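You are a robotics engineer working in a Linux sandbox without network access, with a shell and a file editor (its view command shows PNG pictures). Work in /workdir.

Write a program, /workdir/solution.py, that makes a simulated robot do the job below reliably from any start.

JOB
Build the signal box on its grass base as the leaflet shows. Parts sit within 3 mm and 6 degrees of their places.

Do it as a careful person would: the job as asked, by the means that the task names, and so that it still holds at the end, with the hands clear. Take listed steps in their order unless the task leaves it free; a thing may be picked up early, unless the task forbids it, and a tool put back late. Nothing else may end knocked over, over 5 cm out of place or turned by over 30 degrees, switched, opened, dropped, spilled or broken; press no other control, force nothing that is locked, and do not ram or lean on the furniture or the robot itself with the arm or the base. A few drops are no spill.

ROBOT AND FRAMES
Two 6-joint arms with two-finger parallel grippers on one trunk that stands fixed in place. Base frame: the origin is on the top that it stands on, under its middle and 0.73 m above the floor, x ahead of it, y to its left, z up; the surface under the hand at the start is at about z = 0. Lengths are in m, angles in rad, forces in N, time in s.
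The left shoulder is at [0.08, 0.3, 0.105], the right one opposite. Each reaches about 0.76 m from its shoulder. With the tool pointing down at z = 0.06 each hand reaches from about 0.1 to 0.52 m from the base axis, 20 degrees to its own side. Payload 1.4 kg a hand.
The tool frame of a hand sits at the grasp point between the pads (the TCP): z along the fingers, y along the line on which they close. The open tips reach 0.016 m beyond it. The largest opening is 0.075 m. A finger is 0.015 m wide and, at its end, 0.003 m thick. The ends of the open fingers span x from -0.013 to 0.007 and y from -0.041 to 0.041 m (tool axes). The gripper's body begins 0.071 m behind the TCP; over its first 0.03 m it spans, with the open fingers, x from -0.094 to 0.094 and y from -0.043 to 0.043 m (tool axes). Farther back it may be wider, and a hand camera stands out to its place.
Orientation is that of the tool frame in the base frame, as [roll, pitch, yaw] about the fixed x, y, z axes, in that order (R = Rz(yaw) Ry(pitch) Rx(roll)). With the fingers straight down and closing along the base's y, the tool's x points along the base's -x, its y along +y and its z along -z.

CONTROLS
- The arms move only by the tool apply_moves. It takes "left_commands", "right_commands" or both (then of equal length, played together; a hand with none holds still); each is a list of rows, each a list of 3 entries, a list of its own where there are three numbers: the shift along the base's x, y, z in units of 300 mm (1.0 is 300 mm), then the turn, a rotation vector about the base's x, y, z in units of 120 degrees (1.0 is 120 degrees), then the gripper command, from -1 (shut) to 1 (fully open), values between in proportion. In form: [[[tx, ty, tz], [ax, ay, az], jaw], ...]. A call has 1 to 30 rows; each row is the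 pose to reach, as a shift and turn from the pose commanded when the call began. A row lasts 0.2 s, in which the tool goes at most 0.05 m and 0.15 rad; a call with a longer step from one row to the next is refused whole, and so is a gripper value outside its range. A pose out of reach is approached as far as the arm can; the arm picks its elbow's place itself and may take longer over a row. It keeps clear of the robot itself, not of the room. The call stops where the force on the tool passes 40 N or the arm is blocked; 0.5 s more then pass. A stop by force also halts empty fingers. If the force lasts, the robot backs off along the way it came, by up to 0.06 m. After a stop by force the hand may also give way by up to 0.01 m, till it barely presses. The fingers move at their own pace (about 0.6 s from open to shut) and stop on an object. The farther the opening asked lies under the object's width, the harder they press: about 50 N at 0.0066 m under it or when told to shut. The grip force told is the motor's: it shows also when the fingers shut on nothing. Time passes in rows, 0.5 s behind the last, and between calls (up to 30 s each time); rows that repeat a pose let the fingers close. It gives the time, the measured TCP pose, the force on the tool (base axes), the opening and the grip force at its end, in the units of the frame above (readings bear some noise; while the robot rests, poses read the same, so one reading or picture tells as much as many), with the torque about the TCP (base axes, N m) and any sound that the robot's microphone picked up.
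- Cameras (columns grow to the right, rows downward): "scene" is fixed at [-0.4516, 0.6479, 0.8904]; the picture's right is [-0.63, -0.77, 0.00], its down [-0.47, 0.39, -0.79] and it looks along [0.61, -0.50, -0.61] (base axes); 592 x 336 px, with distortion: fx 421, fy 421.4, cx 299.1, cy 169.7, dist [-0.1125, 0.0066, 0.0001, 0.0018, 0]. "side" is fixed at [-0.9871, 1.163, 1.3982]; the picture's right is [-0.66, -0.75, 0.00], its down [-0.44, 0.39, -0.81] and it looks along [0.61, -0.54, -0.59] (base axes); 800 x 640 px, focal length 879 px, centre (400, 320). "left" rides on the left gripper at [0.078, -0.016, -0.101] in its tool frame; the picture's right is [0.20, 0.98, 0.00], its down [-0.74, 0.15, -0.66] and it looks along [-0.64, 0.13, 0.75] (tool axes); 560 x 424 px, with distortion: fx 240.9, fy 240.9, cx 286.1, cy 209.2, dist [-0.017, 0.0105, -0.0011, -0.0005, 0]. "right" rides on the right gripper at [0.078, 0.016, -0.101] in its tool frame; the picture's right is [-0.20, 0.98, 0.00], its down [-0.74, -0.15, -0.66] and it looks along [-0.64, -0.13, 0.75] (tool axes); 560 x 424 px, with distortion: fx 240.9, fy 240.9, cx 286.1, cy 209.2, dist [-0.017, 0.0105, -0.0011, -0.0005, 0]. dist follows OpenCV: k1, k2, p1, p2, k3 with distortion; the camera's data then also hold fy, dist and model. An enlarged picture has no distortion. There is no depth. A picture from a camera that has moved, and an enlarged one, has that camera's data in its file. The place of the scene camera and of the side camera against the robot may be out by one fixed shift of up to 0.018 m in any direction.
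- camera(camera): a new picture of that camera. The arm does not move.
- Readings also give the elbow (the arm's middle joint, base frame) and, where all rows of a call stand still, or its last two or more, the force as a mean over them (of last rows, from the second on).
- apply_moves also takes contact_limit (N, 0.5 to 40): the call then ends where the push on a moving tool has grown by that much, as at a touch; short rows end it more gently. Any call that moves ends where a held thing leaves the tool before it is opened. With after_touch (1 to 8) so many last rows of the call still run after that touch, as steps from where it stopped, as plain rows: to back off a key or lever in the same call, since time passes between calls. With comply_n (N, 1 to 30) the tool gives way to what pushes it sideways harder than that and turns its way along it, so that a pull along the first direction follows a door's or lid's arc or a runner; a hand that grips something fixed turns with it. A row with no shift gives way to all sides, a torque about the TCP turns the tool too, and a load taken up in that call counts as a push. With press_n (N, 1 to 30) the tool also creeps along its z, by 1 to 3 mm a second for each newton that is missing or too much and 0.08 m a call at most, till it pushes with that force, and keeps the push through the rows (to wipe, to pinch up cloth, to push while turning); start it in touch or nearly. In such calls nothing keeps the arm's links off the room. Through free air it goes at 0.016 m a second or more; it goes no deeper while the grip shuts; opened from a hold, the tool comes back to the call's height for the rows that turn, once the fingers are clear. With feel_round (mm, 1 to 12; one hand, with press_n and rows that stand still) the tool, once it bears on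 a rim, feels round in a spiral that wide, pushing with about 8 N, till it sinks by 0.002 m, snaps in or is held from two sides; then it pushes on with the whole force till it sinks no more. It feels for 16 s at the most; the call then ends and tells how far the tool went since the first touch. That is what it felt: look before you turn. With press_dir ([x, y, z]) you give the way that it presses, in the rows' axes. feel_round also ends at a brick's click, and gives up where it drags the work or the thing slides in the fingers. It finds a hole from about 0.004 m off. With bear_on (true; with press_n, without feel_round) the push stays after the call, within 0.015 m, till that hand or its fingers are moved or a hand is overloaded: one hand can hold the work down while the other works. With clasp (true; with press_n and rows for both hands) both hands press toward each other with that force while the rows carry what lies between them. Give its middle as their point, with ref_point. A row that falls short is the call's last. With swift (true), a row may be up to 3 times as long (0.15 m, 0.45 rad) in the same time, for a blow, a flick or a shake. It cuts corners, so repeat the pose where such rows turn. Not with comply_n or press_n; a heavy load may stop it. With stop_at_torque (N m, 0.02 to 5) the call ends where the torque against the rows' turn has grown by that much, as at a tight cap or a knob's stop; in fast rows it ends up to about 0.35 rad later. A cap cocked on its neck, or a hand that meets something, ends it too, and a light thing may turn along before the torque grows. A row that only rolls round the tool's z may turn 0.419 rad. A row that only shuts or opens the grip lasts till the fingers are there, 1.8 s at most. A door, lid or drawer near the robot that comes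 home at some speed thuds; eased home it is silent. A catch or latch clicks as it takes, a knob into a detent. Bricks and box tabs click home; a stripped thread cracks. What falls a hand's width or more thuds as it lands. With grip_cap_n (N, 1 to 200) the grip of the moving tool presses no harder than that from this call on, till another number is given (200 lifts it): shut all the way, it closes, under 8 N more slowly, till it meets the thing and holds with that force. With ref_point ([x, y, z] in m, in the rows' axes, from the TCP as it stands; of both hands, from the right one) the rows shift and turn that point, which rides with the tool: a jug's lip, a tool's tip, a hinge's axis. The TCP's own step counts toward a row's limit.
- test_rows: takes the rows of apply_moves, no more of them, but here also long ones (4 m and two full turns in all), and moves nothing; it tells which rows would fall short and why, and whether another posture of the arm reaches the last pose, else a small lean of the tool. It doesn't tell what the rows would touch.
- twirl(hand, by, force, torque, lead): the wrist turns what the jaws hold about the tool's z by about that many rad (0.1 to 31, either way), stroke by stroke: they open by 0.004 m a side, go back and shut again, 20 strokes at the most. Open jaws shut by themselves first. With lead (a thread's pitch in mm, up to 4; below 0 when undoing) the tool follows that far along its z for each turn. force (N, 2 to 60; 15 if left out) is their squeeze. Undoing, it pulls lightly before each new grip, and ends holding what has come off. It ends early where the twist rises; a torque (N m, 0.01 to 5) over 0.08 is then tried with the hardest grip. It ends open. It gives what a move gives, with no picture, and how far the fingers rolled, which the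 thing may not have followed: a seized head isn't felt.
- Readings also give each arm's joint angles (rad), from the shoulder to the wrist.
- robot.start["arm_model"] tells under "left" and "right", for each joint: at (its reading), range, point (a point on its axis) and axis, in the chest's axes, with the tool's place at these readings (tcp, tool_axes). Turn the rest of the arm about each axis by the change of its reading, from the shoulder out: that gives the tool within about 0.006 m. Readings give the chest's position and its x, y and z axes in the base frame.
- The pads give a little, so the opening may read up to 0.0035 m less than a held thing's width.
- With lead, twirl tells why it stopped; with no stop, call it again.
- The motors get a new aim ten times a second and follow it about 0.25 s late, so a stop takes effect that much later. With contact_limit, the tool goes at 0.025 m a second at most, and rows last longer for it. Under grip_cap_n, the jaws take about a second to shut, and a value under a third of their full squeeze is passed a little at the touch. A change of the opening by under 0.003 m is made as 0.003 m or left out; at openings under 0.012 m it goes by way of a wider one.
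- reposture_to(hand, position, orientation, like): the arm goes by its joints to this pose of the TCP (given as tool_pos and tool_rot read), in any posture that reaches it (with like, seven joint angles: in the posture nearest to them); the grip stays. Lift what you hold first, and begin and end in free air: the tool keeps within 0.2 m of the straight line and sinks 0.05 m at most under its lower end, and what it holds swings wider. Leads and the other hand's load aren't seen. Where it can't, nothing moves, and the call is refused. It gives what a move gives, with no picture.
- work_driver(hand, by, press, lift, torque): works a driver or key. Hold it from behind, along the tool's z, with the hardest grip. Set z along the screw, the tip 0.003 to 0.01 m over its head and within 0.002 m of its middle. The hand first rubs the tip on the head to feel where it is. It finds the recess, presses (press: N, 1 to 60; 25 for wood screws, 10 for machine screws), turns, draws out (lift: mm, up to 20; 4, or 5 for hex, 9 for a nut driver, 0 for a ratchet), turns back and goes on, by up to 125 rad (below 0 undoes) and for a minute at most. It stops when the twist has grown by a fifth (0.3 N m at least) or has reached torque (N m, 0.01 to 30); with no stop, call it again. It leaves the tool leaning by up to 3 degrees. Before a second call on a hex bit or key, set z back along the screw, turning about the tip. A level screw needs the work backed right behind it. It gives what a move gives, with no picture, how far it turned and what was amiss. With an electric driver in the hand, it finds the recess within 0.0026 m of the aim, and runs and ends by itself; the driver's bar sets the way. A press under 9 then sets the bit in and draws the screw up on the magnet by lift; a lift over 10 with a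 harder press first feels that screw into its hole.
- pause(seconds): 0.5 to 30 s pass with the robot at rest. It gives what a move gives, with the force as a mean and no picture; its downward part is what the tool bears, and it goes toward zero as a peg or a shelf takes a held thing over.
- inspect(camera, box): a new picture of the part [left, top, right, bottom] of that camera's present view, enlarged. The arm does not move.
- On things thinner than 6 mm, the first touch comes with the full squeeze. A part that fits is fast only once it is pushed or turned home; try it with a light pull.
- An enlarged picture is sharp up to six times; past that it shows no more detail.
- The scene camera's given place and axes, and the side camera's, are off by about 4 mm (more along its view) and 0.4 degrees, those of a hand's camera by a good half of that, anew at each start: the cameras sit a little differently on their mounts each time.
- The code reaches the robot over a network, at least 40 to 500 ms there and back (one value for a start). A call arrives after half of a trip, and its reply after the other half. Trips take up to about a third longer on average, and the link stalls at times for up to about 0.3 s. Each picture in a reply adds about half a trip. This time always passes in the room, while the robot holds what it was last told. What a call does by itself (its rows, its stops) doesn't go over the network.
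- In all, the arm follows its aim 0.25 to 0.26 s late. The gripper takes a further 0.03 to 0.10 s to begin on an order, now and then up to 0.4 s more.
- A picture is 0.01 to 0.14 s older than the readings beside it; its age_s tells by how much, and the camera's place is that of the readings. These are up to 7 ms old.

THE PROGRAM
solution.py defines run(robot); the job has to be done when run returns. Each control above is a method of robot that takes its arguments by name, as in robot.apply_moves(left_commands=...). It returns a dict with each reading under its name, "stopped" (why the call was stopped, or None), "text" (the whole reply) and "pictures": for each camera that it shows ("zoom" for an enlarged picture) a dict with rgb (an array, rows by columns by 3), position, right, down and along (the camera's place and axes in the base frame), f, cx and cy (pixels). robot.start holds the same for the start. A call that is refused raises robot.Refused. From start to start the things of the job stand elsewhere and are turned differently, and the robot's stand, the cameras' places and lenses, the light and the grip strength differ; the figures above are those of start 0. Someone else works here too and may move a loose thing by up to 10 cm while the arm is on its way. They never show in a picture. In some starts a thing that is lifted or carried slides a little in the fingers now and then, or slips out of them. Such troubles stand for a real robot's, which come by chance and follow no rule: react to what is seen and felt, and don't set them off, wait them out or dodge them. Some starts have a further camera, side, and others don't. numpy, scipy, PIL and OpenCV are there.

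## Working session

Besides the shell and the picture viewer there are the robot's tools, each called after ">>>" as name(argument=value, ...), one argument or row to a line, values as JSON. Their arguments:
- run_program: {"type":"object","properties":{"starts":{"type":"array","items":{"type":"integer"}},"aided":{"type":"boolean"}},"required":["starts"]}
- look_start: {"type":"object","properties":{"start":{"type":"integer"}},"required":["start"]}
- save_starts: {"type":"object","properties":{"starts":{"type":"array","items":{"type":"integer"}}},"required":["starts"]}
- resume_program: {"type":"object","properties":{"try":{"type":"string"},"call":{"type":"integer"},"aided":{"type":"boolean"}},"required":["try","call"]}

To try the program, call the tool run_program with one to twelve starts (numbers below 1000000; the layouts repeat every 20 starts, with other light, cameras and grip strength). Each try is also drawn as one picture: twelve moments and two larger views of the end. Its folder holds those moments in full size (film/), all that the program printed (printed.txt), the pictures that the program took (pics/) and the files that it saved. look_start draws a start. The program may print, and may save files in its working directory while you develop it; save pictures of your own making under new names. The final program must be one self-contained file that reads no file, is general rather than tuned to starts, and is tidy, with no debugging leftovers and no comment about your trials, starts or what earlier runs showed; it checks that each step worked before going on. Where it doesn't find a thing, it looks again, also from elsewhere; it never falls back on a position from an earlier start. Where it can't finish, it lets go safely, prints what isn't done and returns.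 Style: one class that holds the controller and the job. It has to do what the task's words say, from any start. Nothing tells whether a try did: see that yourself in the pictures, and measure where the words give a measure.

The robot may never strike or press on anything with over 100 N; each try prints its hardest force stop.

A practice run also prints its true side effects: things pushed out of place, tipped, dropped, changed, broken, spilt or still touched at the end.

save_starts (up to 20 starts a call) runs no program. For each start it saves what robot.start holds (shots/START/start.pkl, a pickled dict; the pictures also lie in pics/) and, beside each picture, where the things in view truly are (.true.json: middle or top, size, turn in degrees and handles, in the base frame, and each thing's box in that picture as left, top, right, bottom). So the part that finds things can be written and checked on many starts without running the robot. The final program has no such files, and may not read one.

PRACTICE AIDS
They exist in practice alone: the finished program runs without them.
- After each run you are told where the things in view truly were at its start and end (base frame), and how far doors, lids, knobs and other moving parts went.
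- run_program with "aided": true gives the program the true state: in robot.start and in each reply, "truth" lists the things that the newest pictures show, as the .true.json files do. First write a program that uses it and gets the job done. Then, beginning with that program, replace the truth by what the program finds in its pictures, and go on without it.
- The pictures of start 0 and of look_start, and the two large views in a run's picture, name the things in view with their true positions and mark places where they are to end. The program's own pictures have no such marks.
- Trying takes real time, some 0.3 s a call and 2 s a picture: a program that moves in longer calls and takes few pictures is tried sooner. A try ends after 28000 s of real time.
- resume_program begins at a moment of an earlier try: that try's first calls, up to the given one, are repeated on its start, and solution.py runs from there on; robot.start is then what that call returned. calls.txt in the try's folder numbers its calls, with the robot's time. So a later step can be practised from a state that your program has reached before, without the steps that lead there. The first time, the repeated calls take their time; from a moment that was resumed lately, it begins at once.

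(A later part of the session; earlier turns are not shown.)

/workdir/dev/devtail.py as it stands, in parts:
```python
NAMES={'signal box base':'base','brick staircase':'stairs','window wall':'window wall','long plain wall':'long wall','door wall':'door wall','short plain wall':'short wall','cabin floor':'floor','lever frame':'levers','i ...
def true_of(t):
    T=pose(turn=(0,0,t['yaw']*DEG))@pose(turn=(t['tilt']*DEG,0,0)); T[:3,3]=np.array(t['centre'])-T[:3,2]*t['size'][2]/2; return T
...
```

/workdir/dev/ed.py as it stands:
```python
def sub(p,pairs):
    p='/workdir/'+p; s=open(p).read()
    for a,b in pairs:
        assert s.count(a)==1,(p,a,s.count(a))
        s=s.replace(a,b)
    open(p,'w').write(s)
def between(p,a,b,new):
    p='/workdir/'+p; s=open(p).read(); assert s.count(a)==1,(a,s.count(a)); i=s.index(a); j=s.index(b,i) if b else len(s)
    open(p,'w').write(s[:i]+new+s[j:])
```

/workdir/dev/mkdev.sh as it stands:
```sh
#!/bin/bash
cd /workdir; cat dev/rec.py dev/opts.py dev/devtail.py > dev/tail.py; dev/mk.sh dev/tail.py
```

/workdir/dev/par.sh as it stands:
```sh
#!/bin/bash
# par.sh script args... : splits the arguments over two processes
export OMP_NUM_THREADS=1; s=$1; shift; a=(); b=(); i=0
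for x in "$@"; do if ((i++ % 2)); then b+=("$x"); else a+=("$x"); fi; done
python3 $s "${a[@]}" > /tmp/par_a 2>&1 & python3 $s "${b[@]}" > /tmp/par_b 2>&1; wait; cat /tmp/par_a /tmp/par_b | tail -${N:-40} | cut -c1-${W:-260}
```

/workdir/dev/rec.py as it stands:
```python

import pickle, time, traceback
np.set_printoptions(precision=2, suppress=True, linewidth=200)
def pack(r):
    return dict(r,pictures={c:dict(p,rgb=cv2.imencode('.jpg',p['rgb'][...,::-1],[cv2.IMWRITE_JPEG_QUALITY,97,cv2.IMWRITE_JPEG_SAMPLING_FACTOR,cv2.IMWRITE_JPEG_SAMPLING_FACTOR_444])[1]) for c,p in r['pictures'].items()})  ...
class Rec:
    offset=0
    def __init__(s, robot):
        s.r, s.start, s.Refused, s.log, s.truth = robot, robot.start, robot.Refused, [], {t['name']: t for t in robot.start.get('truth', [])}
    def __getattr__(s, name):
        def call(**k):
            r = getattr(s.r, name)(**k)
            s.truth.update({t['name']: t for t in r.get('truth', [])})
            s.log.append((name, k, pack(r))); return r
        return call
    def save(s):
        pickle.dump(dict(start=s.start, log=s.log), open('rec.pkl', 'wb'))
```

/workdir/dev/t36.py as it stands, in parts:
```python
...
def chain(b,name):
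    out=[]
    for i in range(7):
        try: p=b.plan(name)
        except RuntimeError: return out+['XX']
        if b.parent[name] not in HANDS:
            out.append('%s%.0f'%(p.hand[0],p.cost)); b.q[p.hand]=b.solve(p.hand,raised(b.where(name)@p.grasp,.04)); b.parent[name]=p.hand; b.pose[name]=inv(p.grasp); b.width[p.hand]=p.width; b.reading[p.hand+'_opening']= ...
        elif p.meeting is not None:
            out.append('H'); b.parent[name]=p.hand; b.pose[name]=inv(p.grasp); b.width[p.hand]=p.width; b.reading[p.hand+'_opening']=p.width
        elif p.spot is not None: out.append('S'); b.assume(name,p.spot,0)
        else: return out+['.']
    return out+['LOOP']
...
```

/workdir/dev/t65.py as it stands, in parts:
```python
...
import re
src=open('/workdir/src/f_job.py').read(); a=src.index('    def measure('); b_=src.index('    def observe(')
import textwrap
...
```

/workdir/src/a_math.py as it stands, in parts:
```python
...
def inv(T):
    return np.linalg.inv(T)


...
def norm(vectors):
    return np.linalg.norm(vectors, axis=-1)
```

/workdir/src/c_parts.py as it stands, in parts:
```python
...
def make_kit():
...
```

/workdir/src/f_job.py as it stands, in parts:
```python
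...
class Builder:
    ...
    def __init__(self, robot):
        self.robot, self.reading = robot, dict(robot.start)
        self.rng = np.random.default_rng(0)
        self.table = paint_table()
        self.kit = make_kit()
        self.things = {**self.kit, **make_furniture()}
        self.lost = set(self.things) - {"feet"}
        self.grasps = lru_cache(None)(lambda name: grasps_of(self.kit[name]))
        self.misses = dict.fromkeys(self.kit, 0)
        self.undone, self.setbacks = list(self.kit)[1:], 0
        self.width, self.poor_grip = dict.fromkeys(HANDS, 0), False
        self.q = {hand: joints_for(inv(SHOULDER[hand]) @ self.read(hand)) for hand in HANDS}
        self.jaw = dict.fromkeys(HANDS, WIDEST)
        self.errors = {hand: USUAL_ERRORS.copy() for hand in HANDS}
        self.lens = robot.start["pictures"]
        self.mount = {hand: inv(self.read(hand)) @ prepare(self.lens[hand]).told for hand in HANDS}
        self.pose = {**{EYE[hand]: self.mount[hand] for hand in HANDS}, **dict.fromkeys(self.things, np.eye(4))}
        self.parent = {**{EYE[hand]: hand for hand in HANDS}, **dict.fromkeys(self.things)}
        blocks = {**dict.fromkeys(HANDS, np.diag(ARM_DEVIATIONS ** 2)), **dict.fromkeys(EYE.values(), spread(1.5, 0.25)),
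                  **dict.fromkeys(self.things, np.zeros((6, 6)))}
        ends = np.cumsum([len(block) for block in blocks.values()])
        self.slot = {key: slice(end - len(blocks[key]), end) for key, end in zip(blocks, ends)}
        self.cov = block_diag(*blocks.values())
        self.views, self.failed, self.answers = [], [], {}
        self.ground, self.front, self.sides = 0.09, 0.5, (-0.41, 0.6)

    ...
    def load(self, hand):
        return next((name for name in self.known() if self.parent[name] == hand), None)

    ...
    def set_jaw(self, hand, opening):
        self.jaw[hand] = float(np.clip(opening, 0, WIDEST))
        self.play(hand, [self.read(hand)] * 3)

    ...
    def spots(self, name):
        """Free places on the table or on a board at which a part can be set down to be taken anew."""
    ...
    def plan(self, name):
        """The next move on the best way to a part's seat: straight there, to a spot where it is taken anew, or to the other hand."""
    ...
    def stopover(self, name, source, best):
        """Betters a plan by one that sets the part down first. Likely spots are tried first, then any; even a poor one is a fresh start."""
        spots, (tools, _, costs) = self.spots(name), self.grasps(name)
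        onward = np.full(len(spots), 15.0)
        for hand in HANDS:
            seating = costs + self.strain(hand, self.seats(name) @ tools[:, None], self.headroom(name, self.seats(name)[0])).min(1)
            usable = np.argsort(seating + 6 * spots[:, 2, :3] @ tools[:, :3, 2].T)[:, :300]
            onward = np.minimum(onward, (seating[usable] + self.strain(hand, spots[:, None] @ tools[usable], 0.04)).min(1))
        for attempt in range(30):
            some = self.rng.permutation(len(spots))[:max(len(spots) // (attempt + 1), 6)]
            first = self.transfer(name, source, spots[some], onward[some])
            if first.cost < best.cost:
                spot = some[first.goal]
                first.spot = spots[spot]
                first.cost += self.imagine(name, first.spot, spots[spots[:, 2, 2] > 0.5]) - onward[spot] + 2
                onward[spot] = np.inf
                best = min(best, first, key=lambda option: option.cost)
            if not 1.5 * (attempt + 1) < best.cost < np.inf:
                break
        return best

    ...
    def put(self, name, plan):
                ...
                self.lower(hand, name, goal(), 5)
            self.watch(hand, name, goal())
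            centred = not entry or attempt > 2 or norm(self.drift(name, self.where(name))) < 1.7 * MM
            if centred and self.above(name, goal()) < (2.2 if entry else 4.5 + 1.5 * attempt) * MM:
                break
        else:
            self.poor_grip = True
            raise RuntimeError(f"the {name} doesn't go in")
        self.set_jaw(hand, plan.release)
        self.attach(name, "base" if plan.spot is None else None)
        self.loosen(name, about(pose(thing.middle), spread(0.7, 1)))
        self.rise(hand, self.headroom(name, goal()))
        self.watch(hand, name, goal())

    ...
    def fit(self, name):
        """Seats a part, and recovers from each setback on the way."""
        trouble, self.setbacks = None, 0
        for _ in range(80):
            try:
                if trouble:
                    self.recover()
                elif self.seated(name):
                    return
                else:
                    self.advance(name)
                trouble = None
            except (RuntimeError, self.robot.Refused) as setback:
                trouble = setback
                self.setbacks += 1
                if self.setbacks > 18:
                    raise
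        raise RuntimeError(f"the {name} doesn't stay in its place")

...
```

```bash
cd /workdir/dev; python3 - <<'E'
from ed import *
sub('src/f_job.py',[('''spots[spots[:, 2, 2] > 0.5]) - onward[spot] + 2
''','''spots[~lying]) - onward[spot] + 2 + 4 * self.stopovers * lying[spot]
'''),('''        onward = np.full(len(spots), 15.0)
''','''        onward, lying = np.full(len(spots), 15.0), spots[:, 2, 2] < 0.5
'''),('self.undone, self.setbacks = list(self.kit)[1:], 0','self.undone, self.setbacks, self.stopovers = list(self.kit)[1:], 0, 0'),
('trouble, self.setbacks = None, 0','trouble, self.setbacks, self.stopovers = None, 0, 0'),
('''        self.set_jaw(hand, plan.release)
''','''        self.stopovers += plan.spot is not None
        self.set_jaw(hand, plan.release)
''')])
sub('dev/t36.py',[("out.append('S'); b.assume","out.append('S'); b.stopovers+=1; b.assume"),("    out=[]\n","    out=[]; b.stopovers=0\n")])
E
time ./par.sh t36.py 2:butt,stov,chim 3:butt,stov,chim 7:butt,stov,chim 11:butt,stov,chim 14:butt,stov,chim 17:butt,stov,chim; cd ..; dev/mkdev.sh
```

```text
2 butt:r19Sr10Sl1. stov:l12Sr9. chim:l7. 70s
7 butt:l8Sl0. stov:r12Sr8. chim:l7. 19s
14 butt:r10Sl13Sl6. stov:l8. chim:r8. 21s
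3 butt:l9Sl6. stov:l15Sl8. chim:l10. 26s
11 butt:l19Sr9. stov:r12Sl8. chim:r8. 39s
17 butt:XX stov:l12Sl8. chim:r7. 12s
1912 solution.py
real	1m51.925s
user	3m8.170s
sys	0m1.444s
```

>>> run_program(
  starts=[220,222,223,224,225,226],
  aided=true,
)

```text
start 220: the program ran to its end; ended at 1147 s after 535 calls; force stops 0; side effects: none; picture: runs/038_start220/film.png
truly, at the start (base frame, m): signal box base middle [0.298, -0.044, 0.035], turned -161.0 degrees; brick staircase middle [0.407, -0.414, 0.047], turned -88.0 degrees; window wall middle [0.389, 0.287, 0.035], turned -90.0 degrees; long plain wall middle [0.442, 0.287, 0.035], turned -90.0 degrees; door wall middle [0.414, 0.193, 0.035], turned 0.0 degrees; short plain wall middle [0.414, 0.143, 0.035], turned 0.0 degrees; cabin floor middle [0.262, 0.277, 0.025], turned -87.0 degrees; lever frame middle [0.312, 0.157, 0.023], turned -96.0 degrees; iron stove middle [0.327, 0.345, 0.025], turned -27.0 degrees; glazed cabin middle [0.399, -0.263, 0.03], turned -26.0 degrees; slate roof middle [0.242, -0.288, 0.028], turned -171.0 degrees; brick chimney middle [0.428, -0.366, 0.027], turned 160.0 degrees; water butt middle [0.271, -0.443, 0.021], turned 151.0 degrees; signal box roof board middle [0.333, -0.328, 0.013], turned -88.0 degrees; signal box wall board middle [0.334, 0.235, 0.013], turned -90.0 degrees; signal box leaflet middle [0.628, -0.07, 0.133], turned -89.0 degrees
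truly, at the end (base frame, m): signal box base middle [0.298, -0.044, 0.035], turned -161.0 degrees; brick staircase middle [0.221, -0.061, 0.055], turned -162.0 degrees; window wall middle [0.289, -0.015, 0.043], turned -161.0 degrees; long plain wall middle [0.308, -0.073, 0.043], turned 19.0 degrees; door wall middle [0.35, -0.027, 0.043], turned -72.0 degrees; short plain wall middle [0.246, -0.062, 0.043], turned -72.0 degrees; cabin floor middle [0.298, -0.044, 0.082], turned -161.0 degrees; lever frame middle [0.3, -0.025, 0.093], turned 18.0 degrees; iron stove middle [0.268, -0.069, 0.095], turned 58.0 degrees; glazed cabin middle [0.297, -0.044, 0.096], turned -161.0 degrees; slate roof middle [0.297, -0.045, 0.133], turned -161.0 degrees; brick chimney middle [0.263, -0.056, 0.158], turned 109.0 degrees; water butt middle [0.369, 0.003, 0.029], turned 140.0 degrees; signal box roof board middle [0.333, -0.328, 0.013], turned -88.0 degrees; signal box wall board middle [0.334, 0.235, 0.013], turned -90.0 degrees; signal box leaflet middle [0.628, -0.07, 0.133], turned -89.0 degrees
cpu 214 OK (1.4, 1, 0, 'stairs') []

start 222: the program ran to its end; ended at 1744 s after 1022 calls; force stops 0; side effects: none; picture: runs/038_start222/film.png
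truly, at the start (base frame, m): signal box base middle [0.341, -0.046, 0.035], turned -158.0 degrees; brick staircase middle [0.407, -0.415, 0.047], turned -90.0 degrees; window wall middle [0.389, 0.287, 0.035], turned -90.0 degrees; long plain wall middle [0.442, 0.287, 0.035], turned -90.0 degrees; door wall middle [0.414, 0.193, 0.035], turned 0.0 degrees; short plain wall middle [0.414, 0.143, 0.035], turned 0.0 degrees; cabin floor middle [0.262, 0.277, 0.025], turned -87.0 degrees; lever frame middle [0.312, 0.157, 0.023], turned -96.0 degrees; iron stove middle [0.159, 0.229, 0.017], turned 96.0 degrees; glazed cabin middle [0.415, -0.246, 0.03], turned 167.0 degrees; slate roof middle [0.251, -0.262, 0.028], turned 16.0 degrees; brick chimney middle [0.435, -0.325, 0.027], turned -118.0 degrees; water butt middle [0.195, -0.391, 0.021], turned 115.0 degrees; signal box roof board middle [0.337, -0.327, 0.013], turned -90.0 degrees; signal box wall board middle [0.334, 0.235, 0.013], turned -90.0 degrees; signal box leaflet middle [0.618, -0.015, 0.133], turned -90.0 degrees
truly, at the end (base frame, m): signal box base middle [0.341, -0.046, 0.035], turned -158.0 degrees; brick staircase middle [0.264, -0.067, 0.055], turned -159.0 degrees; window wall middle [0.329, -0.017, 0.043], turned 22.0 degrees; long plain wall middle [0.353, -0.075, 0.043], turned 22.0 degrees; door wall middle [0.392, -0.026, 0.043], turned -69.0 degrees; short plain wall middle [0.29, -0.067, 0.043], turned -69.0 degrees; cabin floor middle [0.341, -0.046, 0.082], turned -159.0 degrees; lever frame middle [0.343, -0.027, 0.093], turned -159.0 degrees; iron stove middle [0.313, -0.071, 0.095], turned -98.0 degrees; glazed cabin middle [0.341, -0.046, 0.096], turned -158.0 degrees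; slate roof middle [0.34, -0.046, 0.133], turned -159.0 degrees; brick chimney middle [0.307, -0.058, 0.158], turned -159.0 degrees; water butt middle [0.41, 0.005, 0.029], turned -117.0 degrees; signal box roof board middle [0.337, -0.327, 0.013], turned -90.0 degrees; signal box wall board middle [0.334, 0.235, 0.013], turned -90.0 degrees; yellow plug middle [0.348, 0.698, 0.007], turned -90.0 degrees
cpu 251 OK (1.6, 1, 0, 'chimney') ['the stove has slipped out of the fingers', 'the levers has slipped out of the fingers', 'the fingers were held up on their way down to the levers']

start 223: the program ran to its end; ended at 1196 s after 519 calls; force stops 0; side effects: none; picture: runs/038_start223/film.png
truly, at the start (base frame, m): signal box base middle [0.258, -0.019, 0.035], turned 1.0 degrees; brick staircase middle [0.362, -0.448, 0.047], turned -102.0 degrees; window wall middle [0.389, 0.287, 0.035], turned -90.0 degrees; long plain wall middle [0.442, 0.287, 0.035], turned -90.0 degrees; door wall middle [0.414, 0.193, 0.035], turned 0.0 degrees; short plain wall middle [0.414, 0.143, 0.035], turned 0.0 degrees; cabin floor middle [0.262, 0.277, 0.025], turned -87.0 degrees; lever frame middle [0.312, 0.157, 0.023], turned -96.0 degrees; iron stove middle [0.155, 0.136, 0.017], turned 164.0 degrees; glazed cabin middle [0.41, -0.357, 0.03], turned -99.0 degrees; slate roof middle [0.278, -0.291, 0.028], turned -126.0 degrees; brick chimney middle [0.405, -0.206, 0.007], turned -99.0 degrees; water butt middle [0.173, -0.443, 0.021], turned -117.0 degrees; signal box wall board middle [0.334, 0.235, 0.013], turned -90.0 degrees; signal box roof board middle [0.312, -0.347, 0.013], turned -102.0 degrees; signal box leaflet middle [0.628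, -0.048, 0.133], turned -91.0 degrees
truly, at the end (base frame, m): signal box base middle [0.259, -0.019, 0.035], turned 2.0 degrees; brick staircase middle [0.337, -0.026, 0.055], turned 1.0 degrees; window wall middle [0.26, -0.05, 0.043], turned 1.0 degrees; long plain wall middle [0.258, 0.012, 0.043], turned 2.0 degrees; door wall middle [0.204, -0.021, 0.043], turned -89.0 degrees; short plain wall middle [0.314, -0.018, 0.043], turned -89.0 degrees; cabin floor middle [0.259, -0.018, 0.082], turned 2.0 degrees; lever frame middle [0.252, -0.035, 0.093], turned 1.0 degrees; iron stove middle [0.295, -0.003, 0.095], turned 143.0 degrees; glazed cabin middle [0.26, -0.018, 0.096], turned 2.0 degrees; slate roof middle [0.26, -0.017, 0.133], turned 2.0 degrees; brick chimney middle [0.296, -0.016, 0.158], turned 2.0 degrees; water butt middle [0.177, -0.044, 0.029], turned 43.0 degrees; signal box roof board middle [0.312, -0.347, 0.013], turned -102.0 degrees; signal box wall board middle [0.334, 0.235, 0.013], turned -90.0 degrees; signal box leaflet middle [0.628, -0.048, 0.133], turned -91.0 degrees
cpu 202 OK (2.2, 0, 0, 'roof') []

start 224: the program ran to its end; ended at 2211 s after 1452 calls; force stops 0; side effects: none; picture: runs/038_start224/film.png
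truly, at the start (base frame, m): signal box base middle [0.287, -0.056, 0.035], turned 10.0 degrees; brick staircase middle [0.375, -0.43, 0.047], turned -100.0 degrees; window wall middle [0.389, 0.287, 0.035], turned -90.0 degrees; long plain wall middle [0.442, 0.287, 0.035], turned -90.0 degrees; door wall middle [0.414, 0.193, 0.035], turned 0.0 degrees; short plain wall middle [0.414, 0.143, 0.035], turned 0.0 degrees; cabin floor middle [0.262, 0.277, 0.025], turned -87.0 degrees; lever frame middle [0.312, 0.157, 0.023], turned -96.0 degrees; glazed cabin middle [0.394, -0.343, 0.03], turned -161.0 degrees; slate roof middle [0.246, -0.248, 0.028], turned -172.0 degrees; brick chimney middle [0.398, -0.24, 0.027], turned -142.0 degrees; water butt middle [0.181, -0.417, 0.021], turned -14.0 degrees; signal box roof board middle [0.321, -0.331, 0.013], turned -100.0 degrees; signal box wall board middle [0.334, 0.235, 0.013], turned -90.0 degrees; signal box leaflet middle [0.622, -0.043, 0.133], turned -90.0 degrees; yellow plug middle [0.348, 0.698, 0.007], turned -90.0 degrees
truly, at the end (base frame, m): signal box base middle [0.287, -0.056, 0.035], turned 10.0 degrees; brick staircase middle [0.367, -0.051, 0.055], turned 10.0 degrees; window wall middle [0.292, -0.086, 0.043], turned 10.0 degrees; long plain wall middle [0.282, -0.025, 0.043], turned 10.0 degrees; door wall middle [0.233, -0.065, 0.043], turned -80.0 degrees; short plain wall middle [0.341, -0.047, 0.043], turned -81.0 degrees; cabin floor middle [0.287, -0.055, 0.082], turned 10.0 degrees; lever frame middle [0.282, -0.072, 0.093], turned -170.0 degrees; iron stove middle [0.321, -0.035, 0.095], turned 162.0 degrees; glazed cabin middle [0.287, -0.055, 0.096], turned 10.0 degrees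; slate roof middle [0.287, -0.055, 0.133], turned 10.0 degrees; brick chimney middle [0.322, -0.049, 0.158], turned -170.0 degrees; water butt middle [0.21, -0.092, 0.029], turned 114.0 degrees; signal box roof board middle [0.321, -0.331, 0.013], turned -100.0 degrees; signal box wall board middle [0.334, 0.235, 0.013], turned -90.0 degrees; yellow plug middle [0.348, 0.698, 0.007], turned -90.0 degrees
cpu 297 OK (2.1, 0, 0, 'levers') ['the door wall has slipped out of the fingers', 'the window wall has slipped out of the fingers', 'the levers has slipped out of the fingers']

start 225: the program ran to its end; ended at 1788 s after 670 calls; force stops 0; side effects: none; picture: runs/038_start225/film.png
truly, at the start (base frame, m): signal box base middle [0.332, -0.047, 0.035], turned 156.0 degrees; brick staircase middle [0.402, -0.403, 0.047], turned -91.0 degrees; window wall middle [0.389, 0.287, 0.035], turned -90.0 degrees; long plain wall middle [0.442, 0.287, 0.035], turned -90.0 degrees; door wall middle [0.414, 0.193, 0.035], turned 0.0 degrees; short plain wall middle [0.414, 0.143, 0.035], turned 0.0 degrees; cabin floor middle [0.262, 0.277, 0.025], turned -87.0 degrees; lever frame middle [0.312, 0.157, 0.023], turned -96.0 degrees; iron stove middle [0.234, 0.155, 0.025], turned -90.0 degrees; glazed cabin middle [0.405, -0.234, 0.03], turned -39.0 degrees; slate roof middle [0.245, -0.258, 0.028], turned 5.0 degrees; brick chimney middle [0.364, -0.47, 0.007], turned 132.0 degrees; water butt middle [0.198, -0.392, 0.021], turned 148.0 degrees; signal box wall board middle [0.334, 0.235, 0.013], turned -90.0 degrees; signal box roof board middle [0.333, -0.314, 0.013], turned -91.0 degrees; signal box leaflet middle [0.618, 0.048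, 0.133], turned -94.0 degrees
truly, at the end (base frame, m): signal box base middle [0.332, -0.047, 0.035], turned 156.0 degrees; brick staircase middle [0.264, -0.007, 0.055], turned 156.0 degrees; window wall middle [0.345, -0.019, 0.043], turned -24.0 degrees; long plain wall middle [0.32, -0.076, 0.043], turned -24.0 degrees; door wall middle [0.383, -0.07, 0.043], turned -114.0 degrees; cabin floor middle [0.333, -0.047, 0.082], turned 155.0 degrees; lever frame middle [0.347, -0.035, 0.093], turned 155.0 degrees; iron stove middle [0.294, -0.045, 0.095], turned -109.0 degrees; glazed cabin middle [0.333, -0.046, 0.096], turned 155.0 degrees; slate roof middle [0.332, -0.045, 0.133], turned 155.0 degrees; brick chimney middle [0.3, -0.03, 0.158], turned -114.0 degrees; water butt middle [0.417, -0.06, 0.029], turned 46.0 degrees; signal box roof board middle [0.333, -0.314, 0.013], turned -91.0 degrees; signal box wall board middle [0.334, 0.235, 0.013], turned -90.0 degrees; signal box leaflet middle [0.618, 0.048, 0.133], turned -94.0 degrees; yellow plug middle [0.348, 0.698, 0.007], turned -90.0 degrees
cpu 272 OK (2.5, 0, 0, 'chimney') ["the levers doesn't go in"]

start 226: the program ran to its end; ended at 1307 s after 684 calls; force stops 0; side effects: none; picture: runs/038_start226/film.png
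truly, at the start (base frame, m): signal box base middle [0.248, 0.103, 0.035], turned -72.0 degrees; brick staircase middle [0.403, -0.263, 0.047], turned -87.0 degrees; window wall middle [0.393, 0.44, 0.035], turned -92.0 degrees; long plain wall middle [0.446, 0.439, 0.035], turned -92.0 degrees; door wall middle [0.416, 0.346, 0.035], turned -2.0 degrees; short plain wall middle [0.414, 0.296, 0.035], turned -2.0 degrees; cabin floor middle [0.266, 0.434, 0.025], turned -89.0 degrees; lever frame middle [0.313, 0.313, 0.023], turned -98.0 degrees; iron stove middle [0.235, 0.313, 0.025], turned -92.0 degrees; glazed cabin middle [0.43, -0.095, 0.03], turned -88.0 degrees; slate roof middle [0.254, -0.144, 0.028], turned -83.0 degrees; brick chimney middle [0.355, -0.323, 0.007], turned -14.0 degrees; water butt middle [0.15, -0.226, 0.01], turned 149.0 degrees; signal box wall board middle [0.337, 0.39, 0.013], turned -92.0 degrees; signal box roof board middle [0.328, -0.179, 0.013], turned -87.0 degrees; signal box leaflet middle [0.615, 0.121, 0.133], turned -92.0 degrees
truly, at the end (base frame, m): signal box base middle [0.248, 0.104, 0.035], turned -72.0 degrees; brick staircase middle [0.263, 0.025, 0.055], turned -72.0 degrees; window wall middle [0.218, 0.095, 0.043], turned 108.0 degrees; long plain wall middle [0.277, 0.113, 0.043], turned 108.0 degrees; door wall middle [0.231, 0.156, 0.043], turned 18.0 degrees; short plain wall middle [0.265, 0.051, 0.043], turned 18.0 degrees; cabin floor middle [0.248, 0.104, 0.082], turned -72.0 degrees; lever frame middle [0.23, 0.107, 0.093], turned 108.0 degrees; iron stove middle [0.273, 0.074, 0.095], turned -49.0 degrees; glazed cabin middle [0.248, 0.104, 0.096], turned -72.0 degrees; slate roof middle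 [0.248, 0.105, 0.133], turned -72.0 degrees; brick chimney middle [0.259, 0.071, 0.158], turned 107.0 degrees; water butt middle [0.202, 0.174, 0.029], turned -87.0 degrees; signal box wall board middle [0.337, 0.39, 0.013], turned -92.0 degrees; signal box roof board middle [0.328, -0.179, 0.013], turned -87.0 degrees; signal box leaflet middle [0.615, 0.121, 0.133], turned -92.0 degrees
cpu 229 OK (1.8, 0, 0, 'butt') ['the chimney has slipped out of the fingers']
```

```bash
cd /workdir/dev; cat > t66.py <<'E'
from ck import *
import re
E={}; B0=None
for run in sys.argv[1:]:
    d=glob.glob(f'/workdir/runs/{run}*')[0]
    if not os.path.exists(d+'/rec.pkl'): continue
    R=pickle.load(open(d+'/rec.pkl','rb')); tr={}
    for rep in [R['start']]+[x[2] for x in R['log']]:
        for t in rep.get('truth',[]):
            if t['name'] in NAMES: tr[NAMES[t['name']]]=t
    B0=B0 or make_kit(); B=inv(true_of(tr['base']))
    for name in list(B0)[1:]:
        P=np.eye(4); n=name
        while n!='base': P,n=B0[n].place@P,B0[n].on
        t=tr[name]; e=(B@np.r_[t['centre'],1]-P@[0,0,t['size'][2]/2,1])[:3]*1000
        if norm(e)<6: E.setdefault(name,[]).append(e)
for n,e in E.items(): e=np.array(e); print('%-12s'%n,len(e),'mean',e.mean(0),'sd',e.std(0),'top',np.sort(norm(e))[-4:])
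E
python3 t66.py $(cd ../runs; ls -d 03[3-8]*) 2>&1 | tail -13
```

```text
butt         30 mean [ 0.34 -0.03  0.  ] sd [0.67 0.83 0.  ] top [1.81 1.82 2.   2.28]
stairs       30 mean [-0.63 -0.03 -0.  ] sd [0.54 0.47 0.  ] top [1.36 1.37 1.61 2.12]
short wall   30 mean [-0.53  0.02  0.  ] sd [0.46 0.46 0.  ] top [1.24 1.25 1.43 1.77]
long wall    28 mean [-0.15 -0.24  0.  ] sd [0.49 0.47 0.  ] top [1.07 1.26 1.26 1.42]
door wall    30 mean [0.44 0.18 0.03] sd [0.42 0.66 0.18] top [1.19 1.44 1.48 1.49]
window wall  30 mean [-0.15  0.35  0.  ] sd [0.58 0.4  0.  ] top [1.3  1.35 1.37 1.45]
floor        30 mean [-0.07  0.17  0.5 ] sd [0.51 0.71 0.  ] top [1.5 1.5 1.5 1.5]
stove        30 mean [-0.02 -0.02  0.5 ] sd [0.68 0.87 0.  ] top [1.44 1.64 1.79 3.15]
levers       29 mean [0.02 0.2  0.03] sd [0.68 0.84 0.18] top [1.41 2.07 2.09 2.13]
cabin        28 mean [-0.03  0.02  0.07] sd [0.74 0.59 0.26] top [1.41 1.41 1.73 2.24]
roof         28 mean [0.04 0.16 0.07] sd [0.99 0.8  0.26] top [2.   2.24 2.24 2.24]
chimney      27 mean [-0.16  0.13  0.04] sd [1.   1.11 0.19] top [2.47 2.49 2.52 2.78]
```

```bash
cd /workdir; wc -l src/*.py; cat dev/mk.sh; cat dev/mkdev.sh; cat dev/opts.py; ls runs | tail -20
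```

```text
    78 src/a_math.py
    39 src/b_col.py
   133 src/b_geo.py
   130 src/c_parts.py
   293 src/d_vis.py
   142 src/e_arm.py
   991 src/f_job.py
  1806 total
#!/bin/bash
# usage: mk.sh tail.py  -> solution.py
cd /workdir; cat src/a_math.py src/b_col.py src/b_geo.py src/c_parts.py src/d_vis.py src/e_arm.py src/f_job.py $1 > solution.py; python3 -m py_compile solution.py && wc -l solution.py
#!/bin/bash
cd /workdir; cat dev/rec.py dev/opts.py dev/devtail.py > dev/tail.py; dev/mk.sh dev/tail.py
CHEAT=False; VERBOSE=True; RESUME=None; TRACE=('seek','recover','refind','pick','put','hand_over','fit','survey','plan')
def main(b): b.build()
035_start133
035_start134
035_start135
035_start137
035_start51
036_start145
036_start148
036_start149
036_start157
037_start201
037_start209
037_start212
037_start213
037_start215
038_start220
038_start222
038_start223
038_start224
038_start225
038_start226
```

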